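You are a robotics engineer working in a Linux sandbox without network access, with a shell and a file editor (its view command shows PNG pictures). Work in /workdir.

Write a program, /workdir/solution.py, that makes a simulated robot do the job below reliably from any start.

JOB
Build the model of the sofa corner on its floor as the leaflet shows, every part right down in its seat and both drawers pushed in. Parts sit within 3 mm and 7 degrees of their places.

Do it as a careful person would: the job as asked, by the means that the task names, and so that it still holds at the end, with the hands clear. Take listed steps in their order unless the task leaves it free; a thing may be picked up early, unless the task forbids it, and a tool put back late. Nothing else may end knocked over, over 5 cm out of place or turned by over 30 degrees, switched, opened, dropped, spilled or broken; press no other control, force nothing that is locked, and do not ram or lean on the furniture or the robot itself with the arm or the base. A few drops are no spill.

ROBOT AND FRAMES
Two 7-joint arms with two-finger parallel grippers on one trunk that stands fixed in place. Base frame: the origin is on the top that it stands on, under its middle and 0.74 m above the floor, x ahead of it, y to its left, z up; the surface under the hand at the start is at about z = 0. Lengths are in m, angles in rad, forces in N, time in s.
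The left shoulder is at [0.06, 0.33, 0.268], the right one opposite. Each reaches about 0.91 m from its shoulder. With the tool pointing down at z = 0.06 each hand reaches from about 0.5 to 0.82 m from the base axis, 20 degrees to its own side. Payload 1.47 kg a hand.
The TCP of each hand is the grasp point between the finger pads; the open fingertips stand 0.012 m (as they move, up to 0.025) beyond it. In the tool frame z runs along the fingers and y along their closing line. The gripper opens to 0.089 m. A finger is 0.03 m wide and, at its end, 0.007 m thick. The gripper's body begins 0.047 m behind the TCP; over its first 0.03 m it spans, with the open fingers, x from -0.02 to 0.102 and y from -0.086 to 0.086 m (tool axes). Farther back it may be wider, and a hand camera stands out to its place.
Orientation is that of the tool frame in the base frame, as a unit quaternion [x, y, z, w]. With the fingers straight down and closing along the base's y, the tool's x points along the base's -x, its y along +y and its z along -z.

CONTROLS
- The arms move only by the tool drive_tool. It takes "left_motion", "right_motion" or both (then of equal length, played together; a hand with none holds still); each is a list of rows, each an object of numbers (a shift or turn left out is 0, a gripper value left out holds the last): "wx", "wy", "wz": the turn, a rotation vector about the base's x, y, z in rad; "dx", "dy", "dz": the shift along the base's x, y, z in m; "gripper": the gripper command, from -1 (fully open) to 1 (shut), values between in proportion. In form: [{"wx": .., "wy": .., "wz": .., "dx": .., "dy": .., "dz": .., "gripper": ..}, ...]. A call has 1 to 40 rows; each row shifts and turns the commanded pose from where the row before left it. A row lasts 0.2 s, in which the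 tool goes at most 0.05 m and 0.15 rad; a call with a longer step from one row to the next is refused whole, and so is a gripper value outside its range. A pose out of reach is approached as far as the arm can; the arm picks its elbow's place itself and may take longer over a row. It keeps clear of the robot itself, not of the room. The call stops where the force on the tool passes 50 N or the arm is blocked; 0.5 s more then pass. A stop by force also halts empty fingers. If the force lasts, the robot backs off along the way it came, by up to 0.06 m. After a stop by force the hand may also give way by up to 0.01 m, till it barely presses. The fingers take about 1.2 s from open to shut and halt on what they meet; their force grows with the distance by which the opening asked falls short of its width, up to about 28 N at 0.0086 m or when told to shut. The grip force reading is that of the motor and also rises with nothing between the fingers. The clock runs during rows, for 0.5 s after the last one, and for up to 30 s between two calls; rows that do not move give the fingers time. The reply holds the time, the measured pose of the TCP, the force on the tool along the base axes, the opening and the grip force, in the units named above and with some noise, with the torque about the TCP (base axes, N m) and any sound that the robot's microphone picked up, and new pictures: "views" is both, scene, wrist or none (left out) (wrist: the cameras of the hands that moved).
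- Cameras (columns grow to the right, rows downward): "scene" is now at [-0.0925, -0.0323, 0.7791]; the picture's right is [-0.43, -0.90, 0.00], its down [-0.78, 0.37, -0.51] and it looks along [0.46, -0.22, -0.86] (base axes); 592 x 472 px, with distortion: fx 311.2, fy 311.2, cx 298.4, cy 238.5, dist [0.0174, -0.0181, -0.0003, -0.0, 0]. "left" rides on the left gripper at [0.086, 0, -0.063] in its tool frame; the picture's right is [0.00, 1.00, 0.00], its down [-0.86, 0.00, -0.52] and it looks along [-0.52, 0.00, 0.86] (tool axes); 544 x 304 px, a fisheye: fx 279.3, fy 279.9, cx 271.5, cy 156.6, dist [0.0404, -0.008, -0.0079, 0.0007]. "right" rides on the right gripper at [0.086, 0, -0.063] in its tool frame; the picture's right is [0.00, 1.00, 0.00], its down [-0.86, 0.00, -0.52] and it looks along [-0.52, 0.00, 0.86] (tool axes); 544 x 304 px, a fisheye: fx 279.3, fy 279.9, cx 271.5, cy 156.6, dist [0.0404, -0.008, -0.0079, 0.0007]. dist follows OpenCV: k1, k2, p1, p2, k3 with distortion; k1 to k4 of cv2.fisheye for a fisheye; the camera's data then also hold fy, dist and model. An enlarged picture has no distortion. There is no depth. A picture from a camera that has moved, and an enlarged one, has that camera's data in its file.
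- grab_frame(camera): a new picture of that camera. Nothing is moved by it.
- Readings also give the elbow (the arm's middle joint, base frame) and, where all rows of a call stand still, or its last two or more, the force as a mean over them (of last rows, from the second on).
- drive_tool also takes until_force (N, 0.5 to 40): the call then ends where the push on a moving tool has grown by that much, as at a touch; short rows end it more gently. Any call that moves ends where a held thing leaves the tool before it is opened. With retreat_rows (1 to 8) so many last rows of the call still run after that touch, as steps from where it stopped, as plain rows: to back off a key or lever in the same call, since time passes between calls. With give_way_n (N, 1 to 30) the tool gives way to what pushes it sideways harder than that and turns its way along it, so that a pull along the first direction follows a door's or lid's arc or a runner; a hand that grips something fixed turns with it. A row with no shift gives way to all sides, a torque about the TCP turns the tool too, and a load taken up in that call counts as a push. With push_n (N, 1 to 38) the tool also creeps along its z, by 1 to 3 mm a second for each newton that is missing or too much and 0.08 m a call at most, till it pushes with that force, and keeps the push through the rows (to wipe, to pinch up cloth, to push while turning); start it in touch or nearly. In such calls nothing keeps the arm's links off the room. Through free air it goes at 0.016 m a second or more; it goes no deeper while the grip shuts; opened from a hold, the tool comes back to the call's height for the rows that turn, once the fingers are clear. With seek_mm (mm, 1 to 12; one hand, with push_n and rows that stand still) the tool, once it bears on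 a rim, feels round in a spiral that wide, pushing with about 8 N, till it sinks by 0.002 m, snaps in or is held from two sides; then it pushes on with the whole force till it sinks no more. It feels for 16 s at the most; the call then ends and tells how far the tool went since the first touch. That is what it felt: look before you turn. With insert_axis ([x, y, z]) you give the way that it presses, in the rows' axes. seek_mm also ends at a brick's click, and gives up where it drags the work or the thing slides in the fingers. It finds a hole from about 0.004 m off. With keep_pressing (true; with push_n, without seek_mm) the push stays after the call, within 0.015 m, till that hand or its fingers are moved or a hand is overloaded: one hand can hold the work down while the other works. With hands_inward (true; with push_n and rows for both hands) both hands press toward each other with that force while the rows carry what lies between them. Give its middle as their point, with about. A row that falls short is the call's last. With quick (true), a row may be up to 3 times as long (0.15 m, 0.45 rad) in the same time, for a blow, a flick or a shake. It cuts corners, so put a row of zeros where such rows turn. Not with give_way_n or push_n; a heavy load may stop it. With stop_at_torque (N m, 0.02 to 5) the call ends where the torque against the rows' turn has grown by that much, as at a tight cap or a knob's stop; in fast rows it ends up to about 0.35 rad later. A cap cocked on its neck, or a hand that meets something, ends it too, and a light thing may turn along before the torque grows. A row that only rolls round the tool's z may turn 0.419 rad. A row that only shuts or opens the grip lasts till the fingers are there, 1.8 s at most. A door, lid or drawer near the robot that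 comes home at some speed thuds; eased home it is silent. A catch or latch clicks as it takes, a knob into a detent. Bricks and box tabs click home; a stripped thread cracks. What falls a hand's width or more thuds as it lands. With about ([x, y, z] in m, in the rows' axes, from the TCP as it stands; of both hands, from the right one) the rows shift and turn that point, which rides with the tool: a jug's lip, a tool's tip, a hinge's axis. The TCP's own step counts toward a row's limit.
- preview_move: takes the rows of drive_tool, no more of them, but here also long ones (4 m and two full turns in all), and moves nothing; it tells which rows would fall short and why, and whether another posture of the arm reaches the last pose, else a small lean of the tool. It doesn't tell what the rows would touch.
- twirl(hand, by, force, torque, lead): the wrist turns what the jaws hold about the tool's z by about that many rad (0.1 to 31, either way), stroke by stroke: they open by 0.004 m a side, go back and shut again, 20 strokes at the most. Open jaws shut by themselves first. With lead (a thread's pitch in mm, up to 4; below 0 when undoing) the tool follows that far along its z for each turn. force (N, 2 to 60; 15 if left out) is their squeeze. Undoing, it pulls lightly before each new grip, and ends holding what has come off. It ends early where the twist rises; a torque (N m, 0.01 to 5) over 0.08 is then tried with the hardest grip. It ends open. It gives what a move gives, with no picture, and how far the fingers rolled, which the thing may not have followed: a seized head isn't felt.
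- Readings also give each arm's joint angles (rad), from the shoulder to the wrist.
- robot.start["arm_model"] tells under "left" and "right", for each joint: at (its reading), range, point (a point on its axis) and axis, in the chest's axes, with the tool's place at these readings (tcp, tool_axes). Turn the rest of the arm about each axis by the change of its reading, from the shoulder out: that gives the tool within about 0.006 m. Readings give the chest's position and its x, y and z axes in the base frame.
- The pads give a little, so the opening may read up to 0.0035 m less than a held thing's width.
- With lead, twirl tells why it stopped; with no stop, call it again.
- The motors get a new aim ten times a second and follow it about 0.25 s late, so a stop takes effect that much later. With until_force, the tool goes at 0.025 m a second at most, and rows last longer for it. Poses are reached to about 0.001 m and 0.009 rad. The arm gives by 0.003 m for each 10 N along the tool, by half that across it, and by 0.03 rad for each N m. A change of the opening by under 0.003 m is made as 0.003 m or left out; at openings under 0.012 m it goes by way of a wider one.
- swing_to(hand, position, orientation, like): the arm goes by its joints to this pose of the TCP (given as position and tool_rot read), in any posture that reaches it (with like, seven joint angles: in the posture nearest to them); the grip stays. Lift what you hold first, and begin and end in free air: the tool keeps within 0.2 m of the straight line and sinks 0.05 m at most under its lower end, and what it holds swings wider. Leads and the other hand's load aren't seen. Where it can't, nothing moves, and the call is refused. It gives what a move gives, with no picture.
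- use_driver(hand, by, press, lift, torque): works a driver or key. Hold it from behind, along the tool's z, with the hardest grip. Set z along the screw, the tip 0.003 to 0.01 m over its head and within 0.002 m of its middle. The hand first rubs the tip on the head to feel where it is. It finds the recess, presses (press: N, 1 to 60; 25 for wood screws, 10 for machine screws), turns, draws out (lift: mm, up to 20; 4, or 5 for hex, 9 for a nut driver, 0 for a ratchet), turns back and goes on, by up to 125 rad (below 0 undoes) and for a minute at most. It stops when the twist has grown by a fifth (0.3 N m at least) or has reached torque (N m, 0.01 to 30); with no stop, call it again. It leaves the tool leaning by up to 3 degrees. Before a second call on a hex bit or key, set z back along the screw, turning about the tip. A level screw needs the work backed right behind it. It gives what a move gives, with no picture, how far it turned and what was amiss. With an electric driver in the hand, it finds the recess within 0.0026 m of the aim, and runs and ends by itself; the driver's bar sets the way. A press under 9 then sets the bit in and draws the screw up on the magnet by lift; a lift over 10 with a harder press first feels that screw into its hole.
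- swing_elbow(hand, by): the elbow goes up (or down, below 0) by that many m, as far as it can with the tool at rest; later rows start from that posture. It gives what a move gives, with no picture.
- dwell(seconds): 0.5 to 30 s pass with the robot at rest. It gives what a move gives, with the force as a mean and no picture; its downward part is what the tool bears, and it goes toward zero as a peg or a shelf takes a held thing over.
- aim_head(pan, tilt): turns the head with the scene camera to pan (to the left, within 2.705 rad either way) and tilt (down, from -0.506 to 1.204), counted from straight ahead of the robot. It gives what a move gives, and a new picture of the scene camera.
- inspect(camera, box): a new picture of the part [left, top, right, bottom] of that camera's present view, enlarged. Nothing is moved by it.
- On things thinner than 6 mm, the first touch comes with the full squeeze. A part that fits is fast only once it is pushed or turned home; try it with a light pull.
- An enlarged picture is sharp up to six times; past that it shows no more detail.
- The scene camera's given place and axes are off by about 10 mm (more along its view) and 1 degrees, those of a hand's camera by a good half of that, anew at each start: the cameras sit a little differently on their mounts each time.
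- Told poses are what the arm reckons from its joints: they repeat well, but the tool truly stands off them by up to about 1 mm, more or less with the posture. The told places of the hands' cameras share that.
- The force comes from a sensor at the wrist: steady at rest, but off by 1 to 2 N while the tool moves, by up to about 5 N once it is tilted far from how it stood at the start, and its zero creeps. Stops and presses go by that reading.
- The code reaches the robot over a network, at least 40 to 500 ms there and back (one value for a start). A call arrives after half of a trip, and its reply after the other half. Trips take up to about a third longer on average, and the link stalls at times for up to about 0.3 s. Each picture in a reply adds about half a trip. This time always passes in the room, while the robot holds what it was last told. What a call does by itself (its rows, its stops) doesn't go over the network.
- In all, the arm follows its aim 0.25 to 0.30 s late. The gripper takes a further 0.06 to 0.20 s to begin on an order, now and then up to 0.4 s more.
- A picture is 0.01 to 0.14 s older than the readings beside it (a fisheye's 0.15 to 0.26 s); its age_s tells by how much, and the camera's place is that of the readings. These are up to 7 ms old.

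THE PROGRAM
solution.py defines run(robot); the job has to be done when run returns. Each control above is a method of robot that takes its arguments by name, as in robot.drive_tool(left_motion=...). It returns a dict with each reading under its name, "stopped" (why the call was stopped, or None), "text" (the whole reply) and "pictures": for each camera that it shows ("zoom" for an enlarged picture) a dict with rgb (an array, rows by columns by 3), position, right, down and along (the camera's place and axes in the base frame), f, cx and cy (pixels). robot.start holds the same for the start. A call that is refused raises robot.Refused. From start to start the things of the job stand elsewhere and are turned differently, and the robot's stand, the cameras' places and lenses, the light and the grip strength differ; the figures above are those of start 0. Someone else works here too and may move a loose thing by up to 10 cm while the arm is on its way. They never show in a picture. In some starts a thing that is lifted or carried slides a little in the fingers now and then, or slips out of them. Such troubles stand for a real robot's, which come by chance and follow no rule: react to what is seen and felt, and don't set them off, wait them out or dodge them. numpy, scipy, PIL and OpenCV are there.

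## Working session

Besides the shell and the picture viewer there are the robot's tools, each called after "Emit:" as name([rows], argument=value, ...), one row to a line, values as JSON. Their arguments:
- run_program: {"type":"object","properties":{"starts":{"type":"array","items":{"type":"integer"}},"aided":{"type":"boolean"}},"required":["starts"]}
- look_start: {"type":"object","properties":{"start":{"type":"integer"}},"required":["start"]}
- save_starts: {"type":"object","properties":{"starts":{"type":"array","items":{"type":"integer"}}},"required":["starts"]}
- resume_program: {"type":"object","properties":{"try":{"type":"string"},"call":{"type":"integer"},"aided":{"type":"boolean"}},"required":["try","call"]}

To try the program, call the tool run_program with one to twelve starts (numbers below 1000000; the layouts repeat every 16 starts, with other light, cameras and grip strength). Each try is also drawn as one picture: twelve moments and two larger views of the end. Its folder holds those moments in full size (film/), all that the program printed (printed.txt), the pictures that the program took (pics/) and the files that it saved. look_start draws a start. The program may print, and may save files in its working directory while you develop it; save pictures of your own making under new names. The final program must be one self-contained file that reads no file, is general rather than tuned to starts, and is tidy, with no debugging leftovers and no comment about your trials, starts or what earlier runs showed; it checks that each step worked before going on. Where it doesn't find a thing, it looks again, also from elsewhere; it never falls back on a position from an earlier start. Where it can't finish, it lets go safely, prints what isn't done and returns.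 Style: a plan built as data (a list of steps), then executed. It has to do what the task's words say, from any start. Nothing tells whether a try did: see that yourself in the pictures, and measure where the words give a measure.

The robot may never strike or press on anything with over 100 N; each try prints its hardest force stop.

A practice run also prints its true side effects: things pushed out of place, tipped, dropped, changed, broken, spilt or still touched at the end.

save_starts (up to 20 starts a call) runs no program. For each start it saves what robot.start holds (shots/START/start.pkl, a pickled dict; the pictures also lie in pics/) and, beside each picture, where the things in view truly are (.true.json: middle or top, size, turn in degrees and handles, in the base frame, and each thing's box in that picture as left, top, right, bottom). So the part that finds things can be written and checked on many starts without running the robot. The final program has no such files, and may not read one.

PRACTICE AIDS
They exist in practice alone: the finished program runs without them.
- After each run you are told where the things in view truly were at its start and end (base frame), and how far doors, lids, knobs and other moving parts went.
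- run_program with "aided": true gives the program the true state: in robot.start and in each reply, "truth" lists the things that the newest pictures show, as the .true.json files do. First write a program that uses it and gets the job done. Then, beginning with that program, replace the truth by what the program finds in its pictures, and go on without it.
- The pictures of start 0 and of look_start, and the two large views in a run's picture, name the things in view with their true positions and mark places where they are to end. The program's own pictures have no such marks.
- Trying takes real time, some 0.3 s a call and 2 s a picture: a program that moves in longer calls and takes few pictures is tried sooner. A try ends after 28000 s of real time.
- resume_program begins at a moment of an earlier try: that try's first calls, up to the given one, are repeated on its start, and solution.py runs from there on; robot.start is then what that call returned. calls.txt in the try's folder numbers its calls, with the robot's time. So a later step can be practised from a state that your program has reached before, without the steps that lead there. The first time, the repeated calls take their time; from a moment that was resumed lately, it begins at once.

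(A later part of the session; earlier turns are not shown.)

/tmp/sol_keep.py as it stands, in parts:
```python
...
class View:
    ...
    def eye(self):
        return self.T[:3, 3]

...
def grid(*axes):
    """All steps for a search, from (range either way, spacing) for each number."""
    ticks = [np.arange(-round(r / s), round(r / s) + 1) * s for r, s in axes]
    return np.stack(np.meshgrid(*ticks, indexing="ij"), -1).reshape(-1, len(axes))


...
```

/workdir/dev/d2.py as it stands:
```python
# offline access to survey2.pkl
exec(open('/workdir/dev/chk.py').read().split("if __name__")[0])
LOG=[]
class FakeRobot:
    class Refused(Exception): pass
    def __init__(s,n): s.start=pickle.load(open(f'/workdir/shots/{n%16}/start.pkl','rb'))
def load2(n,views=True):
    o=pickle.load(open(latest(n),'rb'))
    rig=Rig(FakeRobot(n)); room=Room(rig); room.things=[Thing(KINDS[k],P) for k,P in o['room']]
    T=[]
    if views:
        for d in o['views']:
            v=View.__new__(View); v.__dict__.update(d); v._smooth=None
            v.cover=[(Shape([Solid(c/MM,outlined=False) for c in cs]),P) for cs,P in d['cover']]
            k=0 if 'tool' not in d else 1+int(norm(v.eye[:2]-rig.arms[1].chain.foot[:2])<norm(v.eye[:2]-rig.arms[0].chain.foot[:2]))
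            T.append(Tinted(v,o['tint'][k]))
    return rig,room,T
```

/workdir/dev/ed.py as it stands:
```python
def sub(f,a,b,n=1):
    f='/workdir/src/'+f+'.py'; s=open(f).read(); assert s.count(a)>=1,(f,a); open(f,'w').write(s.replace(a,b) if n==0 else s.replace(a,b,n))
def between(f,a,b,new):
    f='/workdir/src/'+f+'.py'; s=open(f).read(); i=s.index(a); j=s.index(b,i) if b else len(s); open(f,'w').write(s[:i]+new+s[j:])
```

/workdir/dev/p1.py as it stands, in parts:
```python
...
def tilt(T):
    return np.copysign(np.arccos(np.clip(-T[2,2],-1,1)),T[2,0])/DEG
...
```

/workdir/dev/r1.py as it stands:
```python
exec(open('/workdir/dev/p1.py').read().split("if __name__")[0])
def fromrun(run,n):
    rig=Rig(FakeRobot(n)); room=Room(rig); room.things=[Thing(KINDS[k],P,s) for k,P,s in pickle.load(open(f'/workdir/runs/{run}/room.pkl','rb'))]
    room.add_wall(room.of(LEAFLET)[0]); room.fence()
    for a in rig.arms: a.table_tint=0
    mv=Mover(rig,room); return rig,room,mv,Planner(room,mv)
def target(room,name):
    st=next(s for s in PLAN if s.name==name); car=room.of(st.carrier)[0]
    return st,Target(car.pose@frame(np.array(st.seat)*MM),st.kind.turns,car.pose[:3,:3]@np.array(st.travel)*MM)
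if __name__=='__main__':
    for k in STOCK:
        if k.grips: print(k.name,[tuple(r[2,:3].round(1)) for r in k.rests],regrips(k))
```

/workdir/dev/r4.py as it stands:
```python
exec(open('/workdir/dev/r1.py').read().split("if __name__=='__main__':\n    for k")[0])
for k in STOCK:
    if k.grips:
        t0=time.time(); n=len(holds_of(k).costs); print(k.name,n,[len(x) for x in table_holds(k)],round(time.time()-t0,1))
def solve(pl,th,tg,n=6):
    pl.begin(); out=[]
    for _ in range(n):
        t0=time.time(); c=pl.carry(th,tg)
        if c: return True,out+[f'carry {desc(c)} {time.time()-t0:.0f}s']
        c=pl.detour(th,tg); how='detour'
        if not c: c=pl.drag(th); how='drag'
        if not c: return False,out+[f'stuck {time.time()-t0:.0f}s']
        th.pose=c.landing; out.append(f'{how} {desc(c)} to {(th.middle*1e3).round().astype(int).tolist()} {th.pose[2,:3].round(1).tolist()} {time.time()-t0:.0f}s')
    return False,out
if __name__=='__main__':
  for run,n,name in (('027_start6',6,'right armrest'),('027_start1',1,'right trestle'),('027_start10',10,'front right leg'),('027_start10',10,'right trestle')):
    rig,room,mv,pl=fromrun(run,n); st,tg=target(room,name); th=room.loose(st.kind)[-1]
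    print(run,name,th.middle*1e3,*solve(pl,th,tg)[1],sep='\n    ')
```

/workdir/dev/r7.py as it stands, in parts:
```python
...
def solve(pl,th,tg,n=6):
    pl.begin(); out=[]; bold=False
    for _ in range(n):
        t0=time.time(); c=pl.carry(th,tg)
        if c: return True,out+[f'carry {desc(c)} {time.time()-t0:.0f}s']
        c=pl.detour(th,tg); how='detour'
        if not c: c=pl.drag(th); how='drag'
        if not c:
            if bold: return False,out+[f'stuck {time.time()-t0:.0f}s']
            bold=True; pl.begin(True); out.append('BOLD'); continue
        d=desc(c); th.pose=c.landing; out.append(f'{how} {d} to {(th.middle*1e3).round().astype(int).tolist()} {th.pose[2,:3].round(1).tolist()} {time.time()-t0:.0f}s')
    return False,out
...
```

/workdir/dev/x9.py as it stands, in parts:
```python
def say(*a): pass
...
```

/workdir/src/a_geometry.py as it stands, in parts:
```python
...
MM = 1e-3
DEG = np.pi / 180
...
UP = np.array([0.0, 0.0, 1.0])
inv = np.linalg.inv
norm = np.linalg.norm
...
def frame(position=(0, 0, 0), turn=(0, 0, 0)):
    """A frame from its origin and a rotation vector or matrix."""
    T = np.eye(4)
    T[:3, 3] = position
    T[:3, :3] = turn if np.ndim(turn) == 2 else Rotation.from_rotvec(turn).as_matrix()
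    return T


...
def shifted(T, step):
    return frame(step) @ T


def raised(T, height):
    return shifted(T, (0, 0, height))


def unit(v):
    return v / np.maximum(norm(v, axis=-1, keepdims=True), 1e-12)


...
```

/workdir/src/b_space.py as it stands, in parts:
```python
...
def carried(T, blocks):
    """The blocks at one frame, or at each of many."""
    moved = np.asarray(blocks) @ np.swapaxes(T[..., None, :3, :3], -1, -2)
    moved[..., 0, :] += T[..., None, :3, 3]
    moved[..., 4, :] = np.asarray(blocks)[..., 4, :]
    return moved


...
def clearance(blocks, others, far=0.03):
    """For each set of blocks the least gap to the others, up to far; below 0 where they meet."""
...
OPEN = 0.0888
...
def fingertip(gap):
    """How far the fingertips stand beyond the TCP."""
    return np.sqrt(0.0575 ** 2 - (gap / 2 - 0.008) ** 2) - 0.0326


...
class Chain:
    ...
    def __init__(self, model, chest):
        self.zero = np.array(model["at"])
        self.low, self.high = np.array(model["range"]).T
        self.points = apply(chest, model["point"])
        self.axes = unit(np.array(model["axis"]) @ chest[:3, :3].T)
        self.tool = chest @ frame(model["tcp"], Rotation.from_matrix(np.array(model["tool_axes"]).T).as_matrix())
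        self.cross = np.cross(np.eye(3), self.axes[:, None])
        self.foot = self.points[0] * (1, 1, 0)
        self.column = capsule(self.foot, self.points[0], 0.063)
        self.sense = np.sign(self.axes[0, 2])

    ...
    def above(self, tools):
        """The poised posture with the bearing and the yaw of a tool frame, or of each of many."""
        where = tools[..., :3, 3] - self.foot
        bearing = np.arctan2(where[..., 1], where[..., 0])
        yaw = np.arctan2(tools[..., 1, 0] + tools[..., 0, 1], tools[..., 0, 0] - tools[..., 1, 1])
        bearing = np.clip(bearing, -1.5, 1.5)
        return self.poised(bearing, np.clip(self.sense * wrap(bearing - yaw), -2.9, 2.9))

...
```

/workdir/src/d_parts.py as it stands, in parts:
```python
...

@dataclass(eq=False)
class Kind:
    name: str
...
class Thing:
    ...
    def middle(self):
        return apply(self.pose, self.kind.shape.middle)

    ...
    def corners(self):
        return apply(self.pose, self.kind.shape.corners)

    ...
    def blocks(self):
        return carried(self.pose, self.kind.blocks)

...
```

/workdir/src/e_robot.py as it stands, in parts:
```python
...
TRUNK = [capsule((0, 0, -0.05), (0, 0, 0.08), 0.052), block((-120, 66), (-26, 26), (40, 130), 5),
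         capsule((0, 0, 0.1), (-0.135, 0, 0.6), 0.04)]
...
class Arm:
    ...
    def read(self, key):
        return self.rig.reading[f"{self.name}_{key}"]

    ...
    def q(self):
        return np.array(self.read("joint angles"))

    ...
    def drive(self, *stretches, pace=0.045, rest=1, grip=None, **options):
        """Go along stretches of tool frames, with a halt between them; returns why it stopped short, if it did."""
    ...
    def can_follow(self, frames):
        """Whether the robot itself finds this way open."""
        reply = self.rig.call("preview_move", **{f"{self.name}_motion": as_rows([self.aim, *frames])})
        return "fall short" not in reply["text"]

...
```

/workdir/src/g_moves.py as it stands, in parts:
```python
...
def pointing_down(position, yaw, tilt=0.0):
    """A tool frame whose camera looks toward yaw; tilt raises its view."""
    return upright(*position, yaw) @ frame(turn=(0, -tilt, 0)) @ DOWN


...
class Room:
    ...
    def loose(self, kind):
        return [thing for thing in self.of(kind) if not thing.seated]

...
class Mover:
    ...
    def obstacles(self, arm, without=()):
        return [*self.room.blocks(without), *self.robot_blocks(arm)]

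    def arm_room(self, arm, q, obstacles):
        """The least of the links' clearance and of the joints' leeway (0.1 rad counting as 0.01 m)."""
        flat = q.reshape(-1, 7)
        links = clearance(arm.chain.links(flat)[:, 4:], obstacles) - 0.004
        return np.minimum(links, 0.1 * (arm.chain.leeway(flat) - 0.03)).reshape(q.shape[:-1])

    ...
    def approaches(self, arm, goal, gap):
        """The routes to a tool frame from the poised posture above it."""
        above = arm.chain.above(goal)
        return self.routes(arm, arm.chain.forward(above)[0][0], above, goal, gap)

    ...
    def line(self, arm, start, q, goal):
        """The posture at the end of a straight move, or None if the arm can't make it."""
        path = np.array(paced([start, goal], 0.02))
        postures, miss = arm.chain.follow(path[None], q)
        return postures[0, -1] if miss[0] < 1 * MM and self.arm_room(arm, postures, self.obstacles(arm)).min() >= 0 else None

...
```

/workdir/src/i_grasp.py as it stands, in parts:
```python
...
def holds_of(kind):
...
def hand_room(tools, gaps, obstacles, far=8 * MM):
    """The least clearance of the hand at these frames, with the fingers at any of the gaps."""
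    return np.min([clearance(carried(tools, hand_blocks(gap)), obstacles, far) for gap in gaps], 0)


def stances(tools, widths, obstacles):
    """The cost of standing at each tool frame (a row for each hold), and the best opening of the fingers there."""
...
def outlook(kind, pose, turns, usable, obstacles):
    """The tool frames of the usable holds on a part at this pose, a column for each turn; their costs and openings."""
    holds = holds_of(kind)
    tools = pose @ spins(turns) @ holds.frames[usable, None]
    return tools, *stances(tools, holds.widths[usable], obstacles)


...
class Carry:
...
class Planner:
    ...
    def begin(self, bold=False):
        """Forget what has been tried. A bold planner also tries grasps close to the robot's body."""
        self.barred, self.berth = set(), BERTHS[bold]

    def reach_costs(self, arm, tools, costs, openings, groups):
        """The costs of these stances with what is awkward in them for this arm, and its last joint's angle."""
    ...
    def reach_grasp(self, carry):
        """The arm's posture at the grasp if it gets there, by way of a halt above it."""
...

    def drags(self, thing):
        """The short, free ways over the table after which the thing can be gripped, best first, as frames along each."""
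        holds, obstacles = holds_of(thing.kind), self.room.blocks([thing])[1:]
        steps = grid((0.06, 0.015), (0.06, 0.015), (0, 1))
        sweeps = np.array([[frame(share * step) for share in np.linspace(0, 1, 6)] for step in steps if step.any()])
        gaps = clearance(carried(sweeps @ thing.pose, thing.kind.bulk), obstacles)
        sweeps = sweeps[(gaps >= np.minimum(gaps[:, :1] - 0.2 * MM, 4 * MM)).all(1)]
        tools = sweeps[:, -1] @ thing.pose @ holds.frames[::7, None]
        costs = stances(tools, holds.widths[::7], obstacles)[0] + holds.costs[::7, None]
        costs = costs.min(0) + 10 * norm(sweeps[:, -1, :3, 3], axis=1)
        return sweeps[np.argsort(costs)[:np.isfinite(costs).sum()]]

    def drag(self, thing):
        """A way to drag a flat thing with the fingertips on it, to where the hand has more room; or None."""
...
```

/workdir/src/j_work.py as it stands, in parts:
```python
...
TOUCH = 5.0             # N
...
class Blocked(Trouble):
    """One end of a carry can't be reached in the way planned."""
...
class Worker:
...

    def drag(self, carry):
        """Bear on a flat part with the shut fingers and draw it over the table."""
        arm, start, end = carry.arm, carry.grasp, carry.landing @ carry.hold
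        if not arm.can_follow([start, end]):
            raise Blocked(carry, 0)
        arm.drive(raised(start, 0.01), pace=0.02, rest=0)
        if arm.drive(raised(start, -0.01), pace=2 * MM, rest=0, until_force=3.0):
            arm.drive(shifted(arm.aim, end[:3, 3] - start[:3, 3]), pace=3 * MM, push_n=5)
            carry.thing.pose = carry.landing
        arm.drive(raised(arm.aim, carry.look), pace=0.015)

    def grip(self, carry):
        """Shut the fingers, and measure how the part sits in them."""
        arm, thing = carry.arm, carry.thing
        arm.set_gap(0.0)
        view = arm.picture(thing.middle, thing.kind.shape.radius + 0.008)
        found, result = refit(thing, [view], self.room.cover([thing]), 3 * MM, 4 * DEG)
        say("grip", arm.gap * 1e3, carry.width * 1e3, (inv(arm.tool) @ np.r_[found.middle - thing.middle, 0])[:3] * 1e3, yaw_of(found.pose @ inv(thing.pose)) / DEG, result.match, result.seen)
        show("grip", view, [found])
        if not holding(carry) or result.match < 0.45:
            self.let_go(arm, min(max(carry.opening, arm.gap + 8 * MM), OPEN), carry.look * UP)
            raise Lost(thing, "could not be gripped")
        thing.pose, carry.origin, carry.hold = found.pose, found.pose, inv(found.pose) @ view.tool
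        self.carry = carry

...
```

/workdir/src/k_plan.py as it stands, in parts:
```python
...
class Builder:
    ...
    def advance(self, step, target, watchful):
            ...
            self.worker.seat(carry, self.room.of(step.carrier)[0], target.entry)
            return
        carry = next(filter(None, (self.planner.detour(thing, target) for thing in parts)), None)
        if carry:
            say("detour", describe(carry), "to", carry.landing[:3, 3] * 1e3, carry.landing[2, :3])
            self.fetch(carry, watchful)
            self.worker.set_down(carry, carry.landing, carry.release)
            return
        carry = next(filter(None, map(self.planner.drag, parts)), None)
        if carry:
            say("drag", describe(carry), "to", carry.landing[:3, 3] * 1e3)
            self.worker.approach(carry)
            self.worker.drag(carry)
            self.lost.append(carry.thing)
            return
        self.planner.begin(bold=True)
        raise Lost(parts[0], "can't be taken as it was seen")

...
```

```bash
cd /workdir; sed -i '2i import os' dev/r7.py; cat > dev/r8.py <<'EOF'
exec(open('/workdir/dev/r1.py').read().split("if __name__=='__main__':\n    for k")[0])
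rig,room,mv,pl=fromrun('027_start10',10); st,tg=target(room,'front right leg'); th=room.loose(st.kind)[-1]
holds=holds_of(th.kind); every=np.arange(len(holds.costs)); pl.begin(True)
tools,c,o=outlook(th.kind,th.pose,0,every,room.blocks([th])[1:]); arm=rig.arms[1]
for r,j in np.argwhere(np.isfinite(c)):
    T=tools[r,j]; q,miss=arm.chain.solve(T[None],arm.chain.above(T[None]),14)
    print(round(tilt(T)),o[r,j],q[0],miss,mv.arm_room(arm,q,mv.obstacles(arm))*1e3,[len(mv.approaches(arm,raised(T,h),o[r,j])) for h in (0.03,0.05,0.07)])
EOF
python dev/r8.py; export OMP_NUM_THREADS=1 OPENBLAS_NUM_THREADS=1; (timeout 500 python dev/r7.py 0 60 > /tmp/a.txt 2>&1 & timeout 500 python dev/r7.py 60 120 > /tmp/b.txt 2>&1; wait); cat /tmp/a.txt /tmp/b.txt | cut -c1-200
```

```text
-23 0.031000000000000003 [ 0.4  -0.57  0.04  3.17 -0.01  0.95 -0.06] [0.] [-4.23] [0, 28, 29]
-23 0.031000000000000003 [ 0.4  -0.56  0.04  3.16 -0.01  0.95 -0.06] [0.] [-3.28] [0, 28, 29]
-23 0.031000000000000003 [ 0.4  -0.55  0.04  3.17 -0.01  0.94 -0.06] [0.] [-3.65] [0, 28, 29]
-23 0.031000000000000003 [ 0.4  -0.54  0.03  3.16 -0.01  0.94 -0.06] [0.] [-2.7] [0, 28, 29]
-23 0.031000000000000003 [ 0.4  -0.54  0.04  3.16 -0.01  0.93 -0.06] [0.] [-3.07] [0, 28, 29]
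-23 0.031000000000000003 [ 0.4  -0.53  0.03  3.15 -0.01  0.93 -0.06] [0.] [-2.13] [27, 28, 29]
-23 0.031000000000000003 [ 0.4  -0.51  0.03  3.14 -0.01  0.92 -0.06] [0.] [-1.55] [27, 28, 29]
-8 0.031000000000000003 [ 0.4  -1.04  0.01  3.36 -0.    0.97 -0.08] [0.] [-53.83] [0, 0, 0]
-8 0.031000000000000003 [ 0.4  -1.01  0.01  3.35 -0.    0.95 -0.08] [0.] [-51.52] [0, 0, 0]
-8 0.023 [ 0.4  -0.98  0.01  3.35 -0.    0.92 -0.08] [0.] [-49.24] [0, 0, 0]
0 13 table top rest 0 [94, -155, 4] OK 1 1s carry
1 7 right armrest rest 4 [276, 334, 16] OK 2 15s detour carry
2 13 sofa base rest 0 [288, 127, 12] OK 1 1s carry
3 12 rear right leg rest 0 [288, -11, 50] OK 1 3s carry
4 11 left drawer rest 0 [299, -357, 40] FAIL 2 25s BOLD | stuck 12s
5 10 sideboard rest 2 [161, -559, 20] OK 2 16s detour carry
6 7 left trestle rest 1 [127, -91, 6] OK 2 8s detour carry
7 15 right trestle rest 1 [220, -251, 36] OK 1 0s carry
8 11 right seat pad rest 3 [293, -15, 20] OK 3 15s detour detour carry
9 6 vase rest 0 [285, -495, 18] OK 1 4s carry
10 12 right drawer rest 0 [573, -330, 10] OK 1 0s carry
11 2 front left leg rest 1 [323, 237, 6] OK 2 24s detour carry
12 9 sofa base rest 3 [343, 44, 84] OK 1 0s carry
13 14 vase rest 1 [250, -479, 10] OK 3 42s detour detour carry
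14 2 sideboard rest 1 [381, -504, 20] OK 2 15s detour carry
15 14 lamp stand rest 1 [403, -489, 11] OK 2 29s detour carry
16 8 left trestle rest 1 [220, -521, 6] OK 3 14s detour detour carry
17 11 vase rest 0 [220, -530, 18] OK 1 4s carry
18 14 sofa back rest 2 [536, 144, 7] OK 2 9s detour carry
19 9 sofa back rest 3 [463, -84, 84] OK 1 0s carry
20 14 left seat pad rest 1 [180, 224, 7] OK 4 21s detour detour detour carry
21 4 lampshade rest 2 [360, -474, 13] OK 2 21s detour carry
22 12 right seat pad rest 0 [485, 355, 7] OK 1 1s carry
23 0 lamp stand rest 1 [366, -675, 11] OK 1 4s carry
24 6 right seat pad rest 1 [548, 117, 7] OK 3 15s detour detour carry
25 8 front right leg rest 0 [164, 1, 20] OK 1 5s carry
26 13 right armrest rest 0 [557, 82, 16] OK 1 1s carry
27 0 lamp stand rest 0 [403, -589, 56] OK 1 6s carry
28 10 vase rest 1 [198, -556, 10] OK 3 29s detour detour carry
29 14 rear left leg rest 1 [218, 161, 6] OK 2 21s detour carry
30 1 sofa base rest 0 [289, 95, 12] OK 1 0s carry
31 8 left drawer rest 0 [351, -632, 10] OK 1 0s carry
32 14 front right leg rest 1 [82, 156, 6] OK 2 22s detour carry
33 14 left armrest rest 1 [491, -135, 8] OK 3 28s detour detour carry
34 1 rear left leg rest 1 [160, -174, 6] OK 2 20s detour carry
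35 1 right seat pad rest 1 [144, 200, 7] OK 3 14s detour detour carry
36 6 front right leg rest 1 [146, 64, 6] OK 1 3s carry
37 2 lamp stand rest 1 [609, -611, 11] OK 2 25s detour carry
38 3 right armrest rest 0 [557, 352, 16] OK 1 1s carry
39 15 right armrest rest 1 [301, 359, 8] OK 2 13s detour carry
40 8 lamp stand rest 1 [253, -603, 11] OK 1 4s carry
41 10 right drawer rest 2 [330, -660, 21] OK 3 21s detour detour carry
60 2 right seat pad rest 0 [492, 24, 7] OK 1 1s carry
61 6 sofa back rest 2 [389, 104, 7] OK 2 9s detour carry
62 7 right trestle rest 1 [150, -346, 6] FAIL 2 23s BOLD | stuck 13s
63 7 left trestle rest 2 [261, -46, 54] OK 2 8s detour carry
64 8 left drawer rest 0 [371, -598, 10] OK 1 1s carry
65 2 rear left leg rest 1 [84, 102, 6] OK 2 22s detour carry
66 15 left drawer rest 2 [325, -723, 21] OK 4 30s detour detour detour carry
67 12 sofa back rest 0 [596, 305, 25] OK 1 0s carry
68 7 right armrest rest 3 [345, 91, 50] OK 2 17s detour carry
69 0 right trestle rest 1 [153, -460, 6] OK 2 7s detour carry
70 10 sofa back rest 2 [456, 79, 7] OK 2 9s detour carry
71 15 sofa base rest 1 [88, 178, 12] OK 2 9s detour carry
72 15 sideboard rest 0 [408, -257, 69] OK 1 1s carry
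73 13 right armrest rest 1 [447, 31, 8] OK 2 16s detour carry
74 3 vase rest 1 [362, -257, 9] OK 2 32s detour carry
75 10 sofa base rest 0 [358, 80, 12] OK 1 0s carry
76 9 sideboard rest 4 [381, -478, 50] OK 1 1s carry
77 0 lampshade rest 1 [108, -554, 18] OK 2 15s detour carry
78 11 sofa back rest 3 [397, -133, 114] OK 1 0s carry
79 1 left drawer rest 0 [413, -693, 10] OK 2 4s detour carry
80 14 lamp stand rest 0 [340, -393, 86] OK 1 5s carry
81 0 left armrest rest 0 [309, 182, 16] OK 1 1s carry
82 11 right drawer rest 3 [275, -557, 24] OK 2 11s detour carry
83 11 right seat pad rest 0 [358, 147, 7] OK 1 1s carry
84 10 lamp stand rest 1 [365, -548, 11] OK 2 27s detour carry
85 11 rear left leg rest 1 [122, -167, 6] OK 2 28s detour carry
86 15 right trestle rest 0 [169, -426, 25] OK 1 1s carry
87 9 left trestle rest 1 [243, -484, 6] OK 4 33s drag detour detour carry
88 8 front right leg rest 1 [160, -113, 6] OK 2 22s detour carry
89 13 left trestle rest 1 [358, -368, 6] OK 1 1s carry
90 10 sofa back rest 2 [471, 38, 7] OK 2 9s detour carry
91 11 left seat pad rest 2 [449, -227, 20] OK 3 15s detour detour carry
92 7 right trestle rest 0 [168, -298, 25] OK 1 1s carry
93 15 right drawer rest 1 [404, -457, 21] OK 3 20s detour detour carry
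94 0 sofa base rest 2 [302, 32, 84] OK 1 0s carry
95 7 left trestle rest 2 [109, -94, 24] OK 1 1s carry
96 13 lamp stand rest 1 [583, -478, 11] OK 2 27s detour carry
97 2 table top rest 0 [135, -507, 4] OK 2 4s detour carry
98 5 left drawer rest 3 [286, -650, 24] OK 2 11s detour carry
99 15 right armrest rest 1 [275, 128, 8] OK 2 13s detour carry
100 12 sideboard rest 2 [91, -81, 20] OK 3 29s detour detour carry
101 4 left drawer rest 0 [337, -347, 10] OK 1 0s carry
102 7 front right leg rest 1 [340, 438, 6] OK 2 27s detour carry
103 8 left seat pad rest 0 [473, 23, 7] OK 1 1s carry
```

```bash
cd /workdir; python - <<'EOF'
exec(open('/workdir/dev/ed.py').read())
between('i_grasp','    def drags(self',None,'''    def sweeps(self, thing):
        """The short, free ways over its support after which the thing can be gripped, best first, as frames along each."""
        holds, obstacles = holds_of(thing.kind), self.room.blocks([thing])[1:]
        steps = grid((0.06, 0.015), (0.06, 0.015), (0, 1))
        sweeps = np.array([[frame(share * step) for share in np.linspace(0, 1, 6)] for step in steps if norm(step) > 0.02])
        gaps = clearance(carried(sweeps @ raised(thing.pose, 2 * MM), thing.kind.bulk), obstacles)
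        sweeps = sweeps[(gaps >= np.minimum(gaps[:, :1] - 0.2 * MM, 4 * MM)).all(1)]
        usable = np.flatnonzero(np.isfinite(outlook(thing.kind, thing.pose, 1, slice(None), [])[1]))
        usable = usable[::1 + len(usable) // 300]
        tools = sweeps[:, -1] @ thing.pose @ holds.frames[usable, None]
        costs = stances(tools, holds.widths[usable], obstacles)[0] + holds.costs[usable, None]
        costs += 60 * (0.06 - hand_room(tools, [OPEN / 2], [*TRUNK, *(arm.chain.column for arm in self.mover.rig.arms)], 0.06))
        costs = costs.min(0, initial=np.inf) + 10 * norm(sweeps[:, -1, :3, 3], axis=1)
        return sweeps[np.argsort(costs)[:np.isfinite(costs).sum()]]

    def shove(self, thing):
        """A way to shift the thing with the shut fingers to where the hand has more room, or None."""
        obstacles = self.room.blocks([thing])[1:]
        for sweep in self.sweeps(thing)[:12]:
            tools, costs = shoving_tools(thing, unit(sweep[-1, :3, 3]))
            room = hand_room(raised(sweep[:, None] @ tools, 4 * MM), [0.0], obstacles).min(0)
            costs = np.where(room > 2.5 * MM, costs - room / (8 * MM), np.inf)
            ends, found = np.stack([tools, sweep[-1] @ tools], 1), []
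            for arm in self.mover.working_arms:
                total = self.reach_costs(arm, ends, np.c_[costs, costs], np.zeros(ends.shape[:2]), np.arange(len(ends)))[0].sum(1)
                found += [(cost, arm, tool) for cost, tool in zip(total, tools) if cost < np.inf]
            for _, arm, tool in sorted(found, key=lambda option: option[0])[:5]:
                name = (thing, arm, *np.round(tool[:3].ravel() * 6))
                carry = Carry(arm, thing, 0.0, np.eye(4), inv(thing.pose) @ tool, 0.0, 0.0, sweep[-1] @ thing.pose, 0 * UP, 0.0, (name, name))
                q = None if name in self.barred else self.reach_grasp(carry)
                if q is not None and self.mover.line(arm, tool, q, sweep[-1] @ tool) is not None:
                    return carry
        return None
''')
sub('i_grasp','''@dataclass
class Target:''','''def shoving_tools(thing, way):
    """Frames of the shut hand with its tip on a flat thing's top or on the ground behind the thing; and their costs."""
    low, high = thing.corners[:, 2].min(), thing.corners[:, 2].max()
    rear = thing.middle - way * ((thing.middle - thing.corners) @ way).max()
    points = [(*(rear - back * MM * way)[:2], low) for back in (11, 20)]
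    points += [(*thing.middle[:2], high)] * bool(high - low < 0.7 * np.median(thing.kind.shape.high - thing.kind.shape.low))
    stands = list(itertools.product(points, np.arange(0, 360, 30) * DEG, (0, -0.35, 0.35, -0.6, 0.7, 1.0)))
    tools = np.array([pointing_down(point, yaw, tilt) @ frame((16 * MM * np.sign(tilt), 0, -fingertip(0))) for point, yaw, tilt in stands])
    clear = hand_room(raised(tools, 3 * MM), [0.0], thing.blocks) > 2 * MM
    return tools[clear], np.array([abs(tilt) + 0.5 * (point[2] == low) for point, _, tilt in stands])[clear]


@dataclass
class Target:''')
between('j_work','    def drag(self, carry):','    def grip(self','''    def shove(self, carry):
        """Bear on the part's top or on the ground behind it with the shut fingers, and move them along."""
        arm, start, end = carry.arm, carry.grasp, carry.landing @ carry.hold
        if not arm.can_follow([start, end]):
            raise Blocked(carry, 0)
        arm.drive(raised(start, 0.01), pace=0.02, rest=0, until_force=TOUCH)
        if arm.drive(raised(start, -0.01), pace=2 * MM, rest=0, until_force=3.0):
            arm.drive(shifted(arm.aim, end[:3, 3] - start[:3, 3]), pace=3 * MM, push_n=5)
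            carry.thing.pose = carry.landing
        arm.drive(raised(arm.aim, carry.look), pace=0.015)

''')
sub('k_plan','map(self.planner.drag, parts)','map(self.planner.shove, parts)')
sub('k_plan','self.worker.drag(carry)','self.worker.shove(carry)')
sub('k_plan','say("drag"','say("shove"')
sub('b_space','''        self.low, self.high = np.array(model["range"]).T
''','''        self.low, self.high = np.array(model["range"]).T
        self.high[3] += 0.05        # the robot folds a little farther by swinging its elbow aside
''')
EOF
sed -i 's/pl.drag(th)/pl.shove(th)/' dev/r7.py dev/p1.py dev/r4.py; export OMP_NUM_THREADS=1 OPENBLAS_NUM_THREADS=1;  python dev/r7.py run 027_start10 "front right leg"; python dev/r7.py 4 5; python dev/r7.py 62 63
```

```text
[ 151.24 -295.22    6.23]
    BOLD
    detour R w13 t-23/60 m9/5 h[0, -2, 21] so14 to [460, -180, 20] [0.0, 0.0, 1.0] 28s
    carry R w13 t-0/-0 m9/9 h[0, 0, 18] so22 7s
4 11 left drawer rest 0 [299, -357, 40] OK 2 7s detour carry
62 7 right trestle rest 1 [150, -346, 6] FAIL 2 23s BOLD | stuck 13s
```

```bash
cd /workdir && wc -l src/*.py && cat dev/build.py && cat dev/x7.py && cat dev/ed.py
```

```text
   180 src/a_geometry.py
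   177 src/b_space.py
   181 src/c_view.py
   142 src/d_parts.py
   198 src/e_robot.py
    80 src/f_sight.py
   208 src/fa_spot.py
   177 src/g_moves.py
   207 src/h_survey.py
   332 src/i_grasp.py
   238 src/j_work.py
   192 src/k_plan.py
  2312 total
# usage: build.py [extra files...]  -> solution.py = src/*.py + extras
import sys,glob
txt=''.join(open(f).read() for f in sorted(glob.glob('/workdir/src/*.py')))
for f in sys.argv[1:]: txt+='\n\n'+open(f).read()
open('/workdir/solution.py','w').write(txt); print(len(txt.splitlines()),'lines')
import pickle,time,base64,zlib
LOG=[]
np.set_printoptions(precision=2,suppress=True,linewidth=170)
OUT=open('log.txt','w')
def say(*a):
    OUT.write(' '.join(f'{x:.2f}' if isinstance(x,float) else str(x) for x in a)+'\n'); OUT.flush()
SHOTS=[0]
def show(tag,view,things):
    im=view.rgb[...,::-1].copy()
    for t in things:
        e=Edges(view,t.kind.shape,inv(view.T)@t.pose,0.001)
        for p,k in zip(e.pixels,e.kind): cv2.circle(im,tuple(map(int,np.round(p))),1,[(0,0,255),(255,0,0),(0,255,0)][k],-1)
    SHOTS[0]+=1; name=f's{SHOTS[0]:03d}_{tag}_{things[0].kind.name.replace(" ","")}'
    cv2.imwrite(name+'.jpg',im[::-1,::-1])
    pickle.dump(dict(view=dict({n:x for n,x in view.__dict__.items() if n not in('cover','_smooth')},cover=[([s.corners for s in sh.solids],P) for sh,P in view.cover]),
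        things=[(t.kind.name,t.pose) for t in things],room=[(t.kind.name,t.pose) for t in ROOM[0].things]),open(name+'.pkl','wb'))
ROOM=[None]
T0=time.time()
def clock(): return round(time.time()-T0)
def describe(c):
    def tilt(T): return np.copysign(np.arccos(np.clip(-T[2,2],-1,1)),T[2,0])/DEG
    return f'{c.arm.name[0].upper()} from {(c.thing.middle*1e3).round()} w{c.width*1e3:.0f} t{tilt(c.grasp):.0f}/{tilt(c.landing@c.hold):.0f} m{(c.opening-c.width)*500:.0f}/{(c.release-c.width)*500:.0f} h{(apply(c.hold,(0,0,fingertip(c.width)))*1e3).round().astype(int).tolist()} so{norm(c.standoff)*1e3:.0f}'
def finish(b):
    fl=b.room.floor
    b.rig.turn_head(float(np.arctan2(fl.middle[1],0.45)),HEAD_TILT); v=b.rig.picture(fl.middle+0.03*UP,4)
    cv2.imwrite('final.jpg',v.rgb[...,::-1])
    pickle.dump([(t.kind.name,t.pose,t.seated) for t in b.room.things],open('room.pkl','wb'))
    say('floor pose',fl.pose[:3,3]*1e3,yaw_of(fl.pose)/DEG); print(clock(),'s')
def sub(f,a,b,n=1):
    f='/workdir/src/'+f+'.py'; s=open(f).read(); assert s.count(a)>=1,(f,a); open(f,'w').write(s.replace(a,b) if n==0 else s.replace(a,b,n))
def between(f,a,b,new):
    f='/workdir/src/'+f+'.py'; s=open(f).read(); i=s.index(a); j=s.index(b,i) if b else len(s); open(f,'w').write(s[:i]+new+s[j:])
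```

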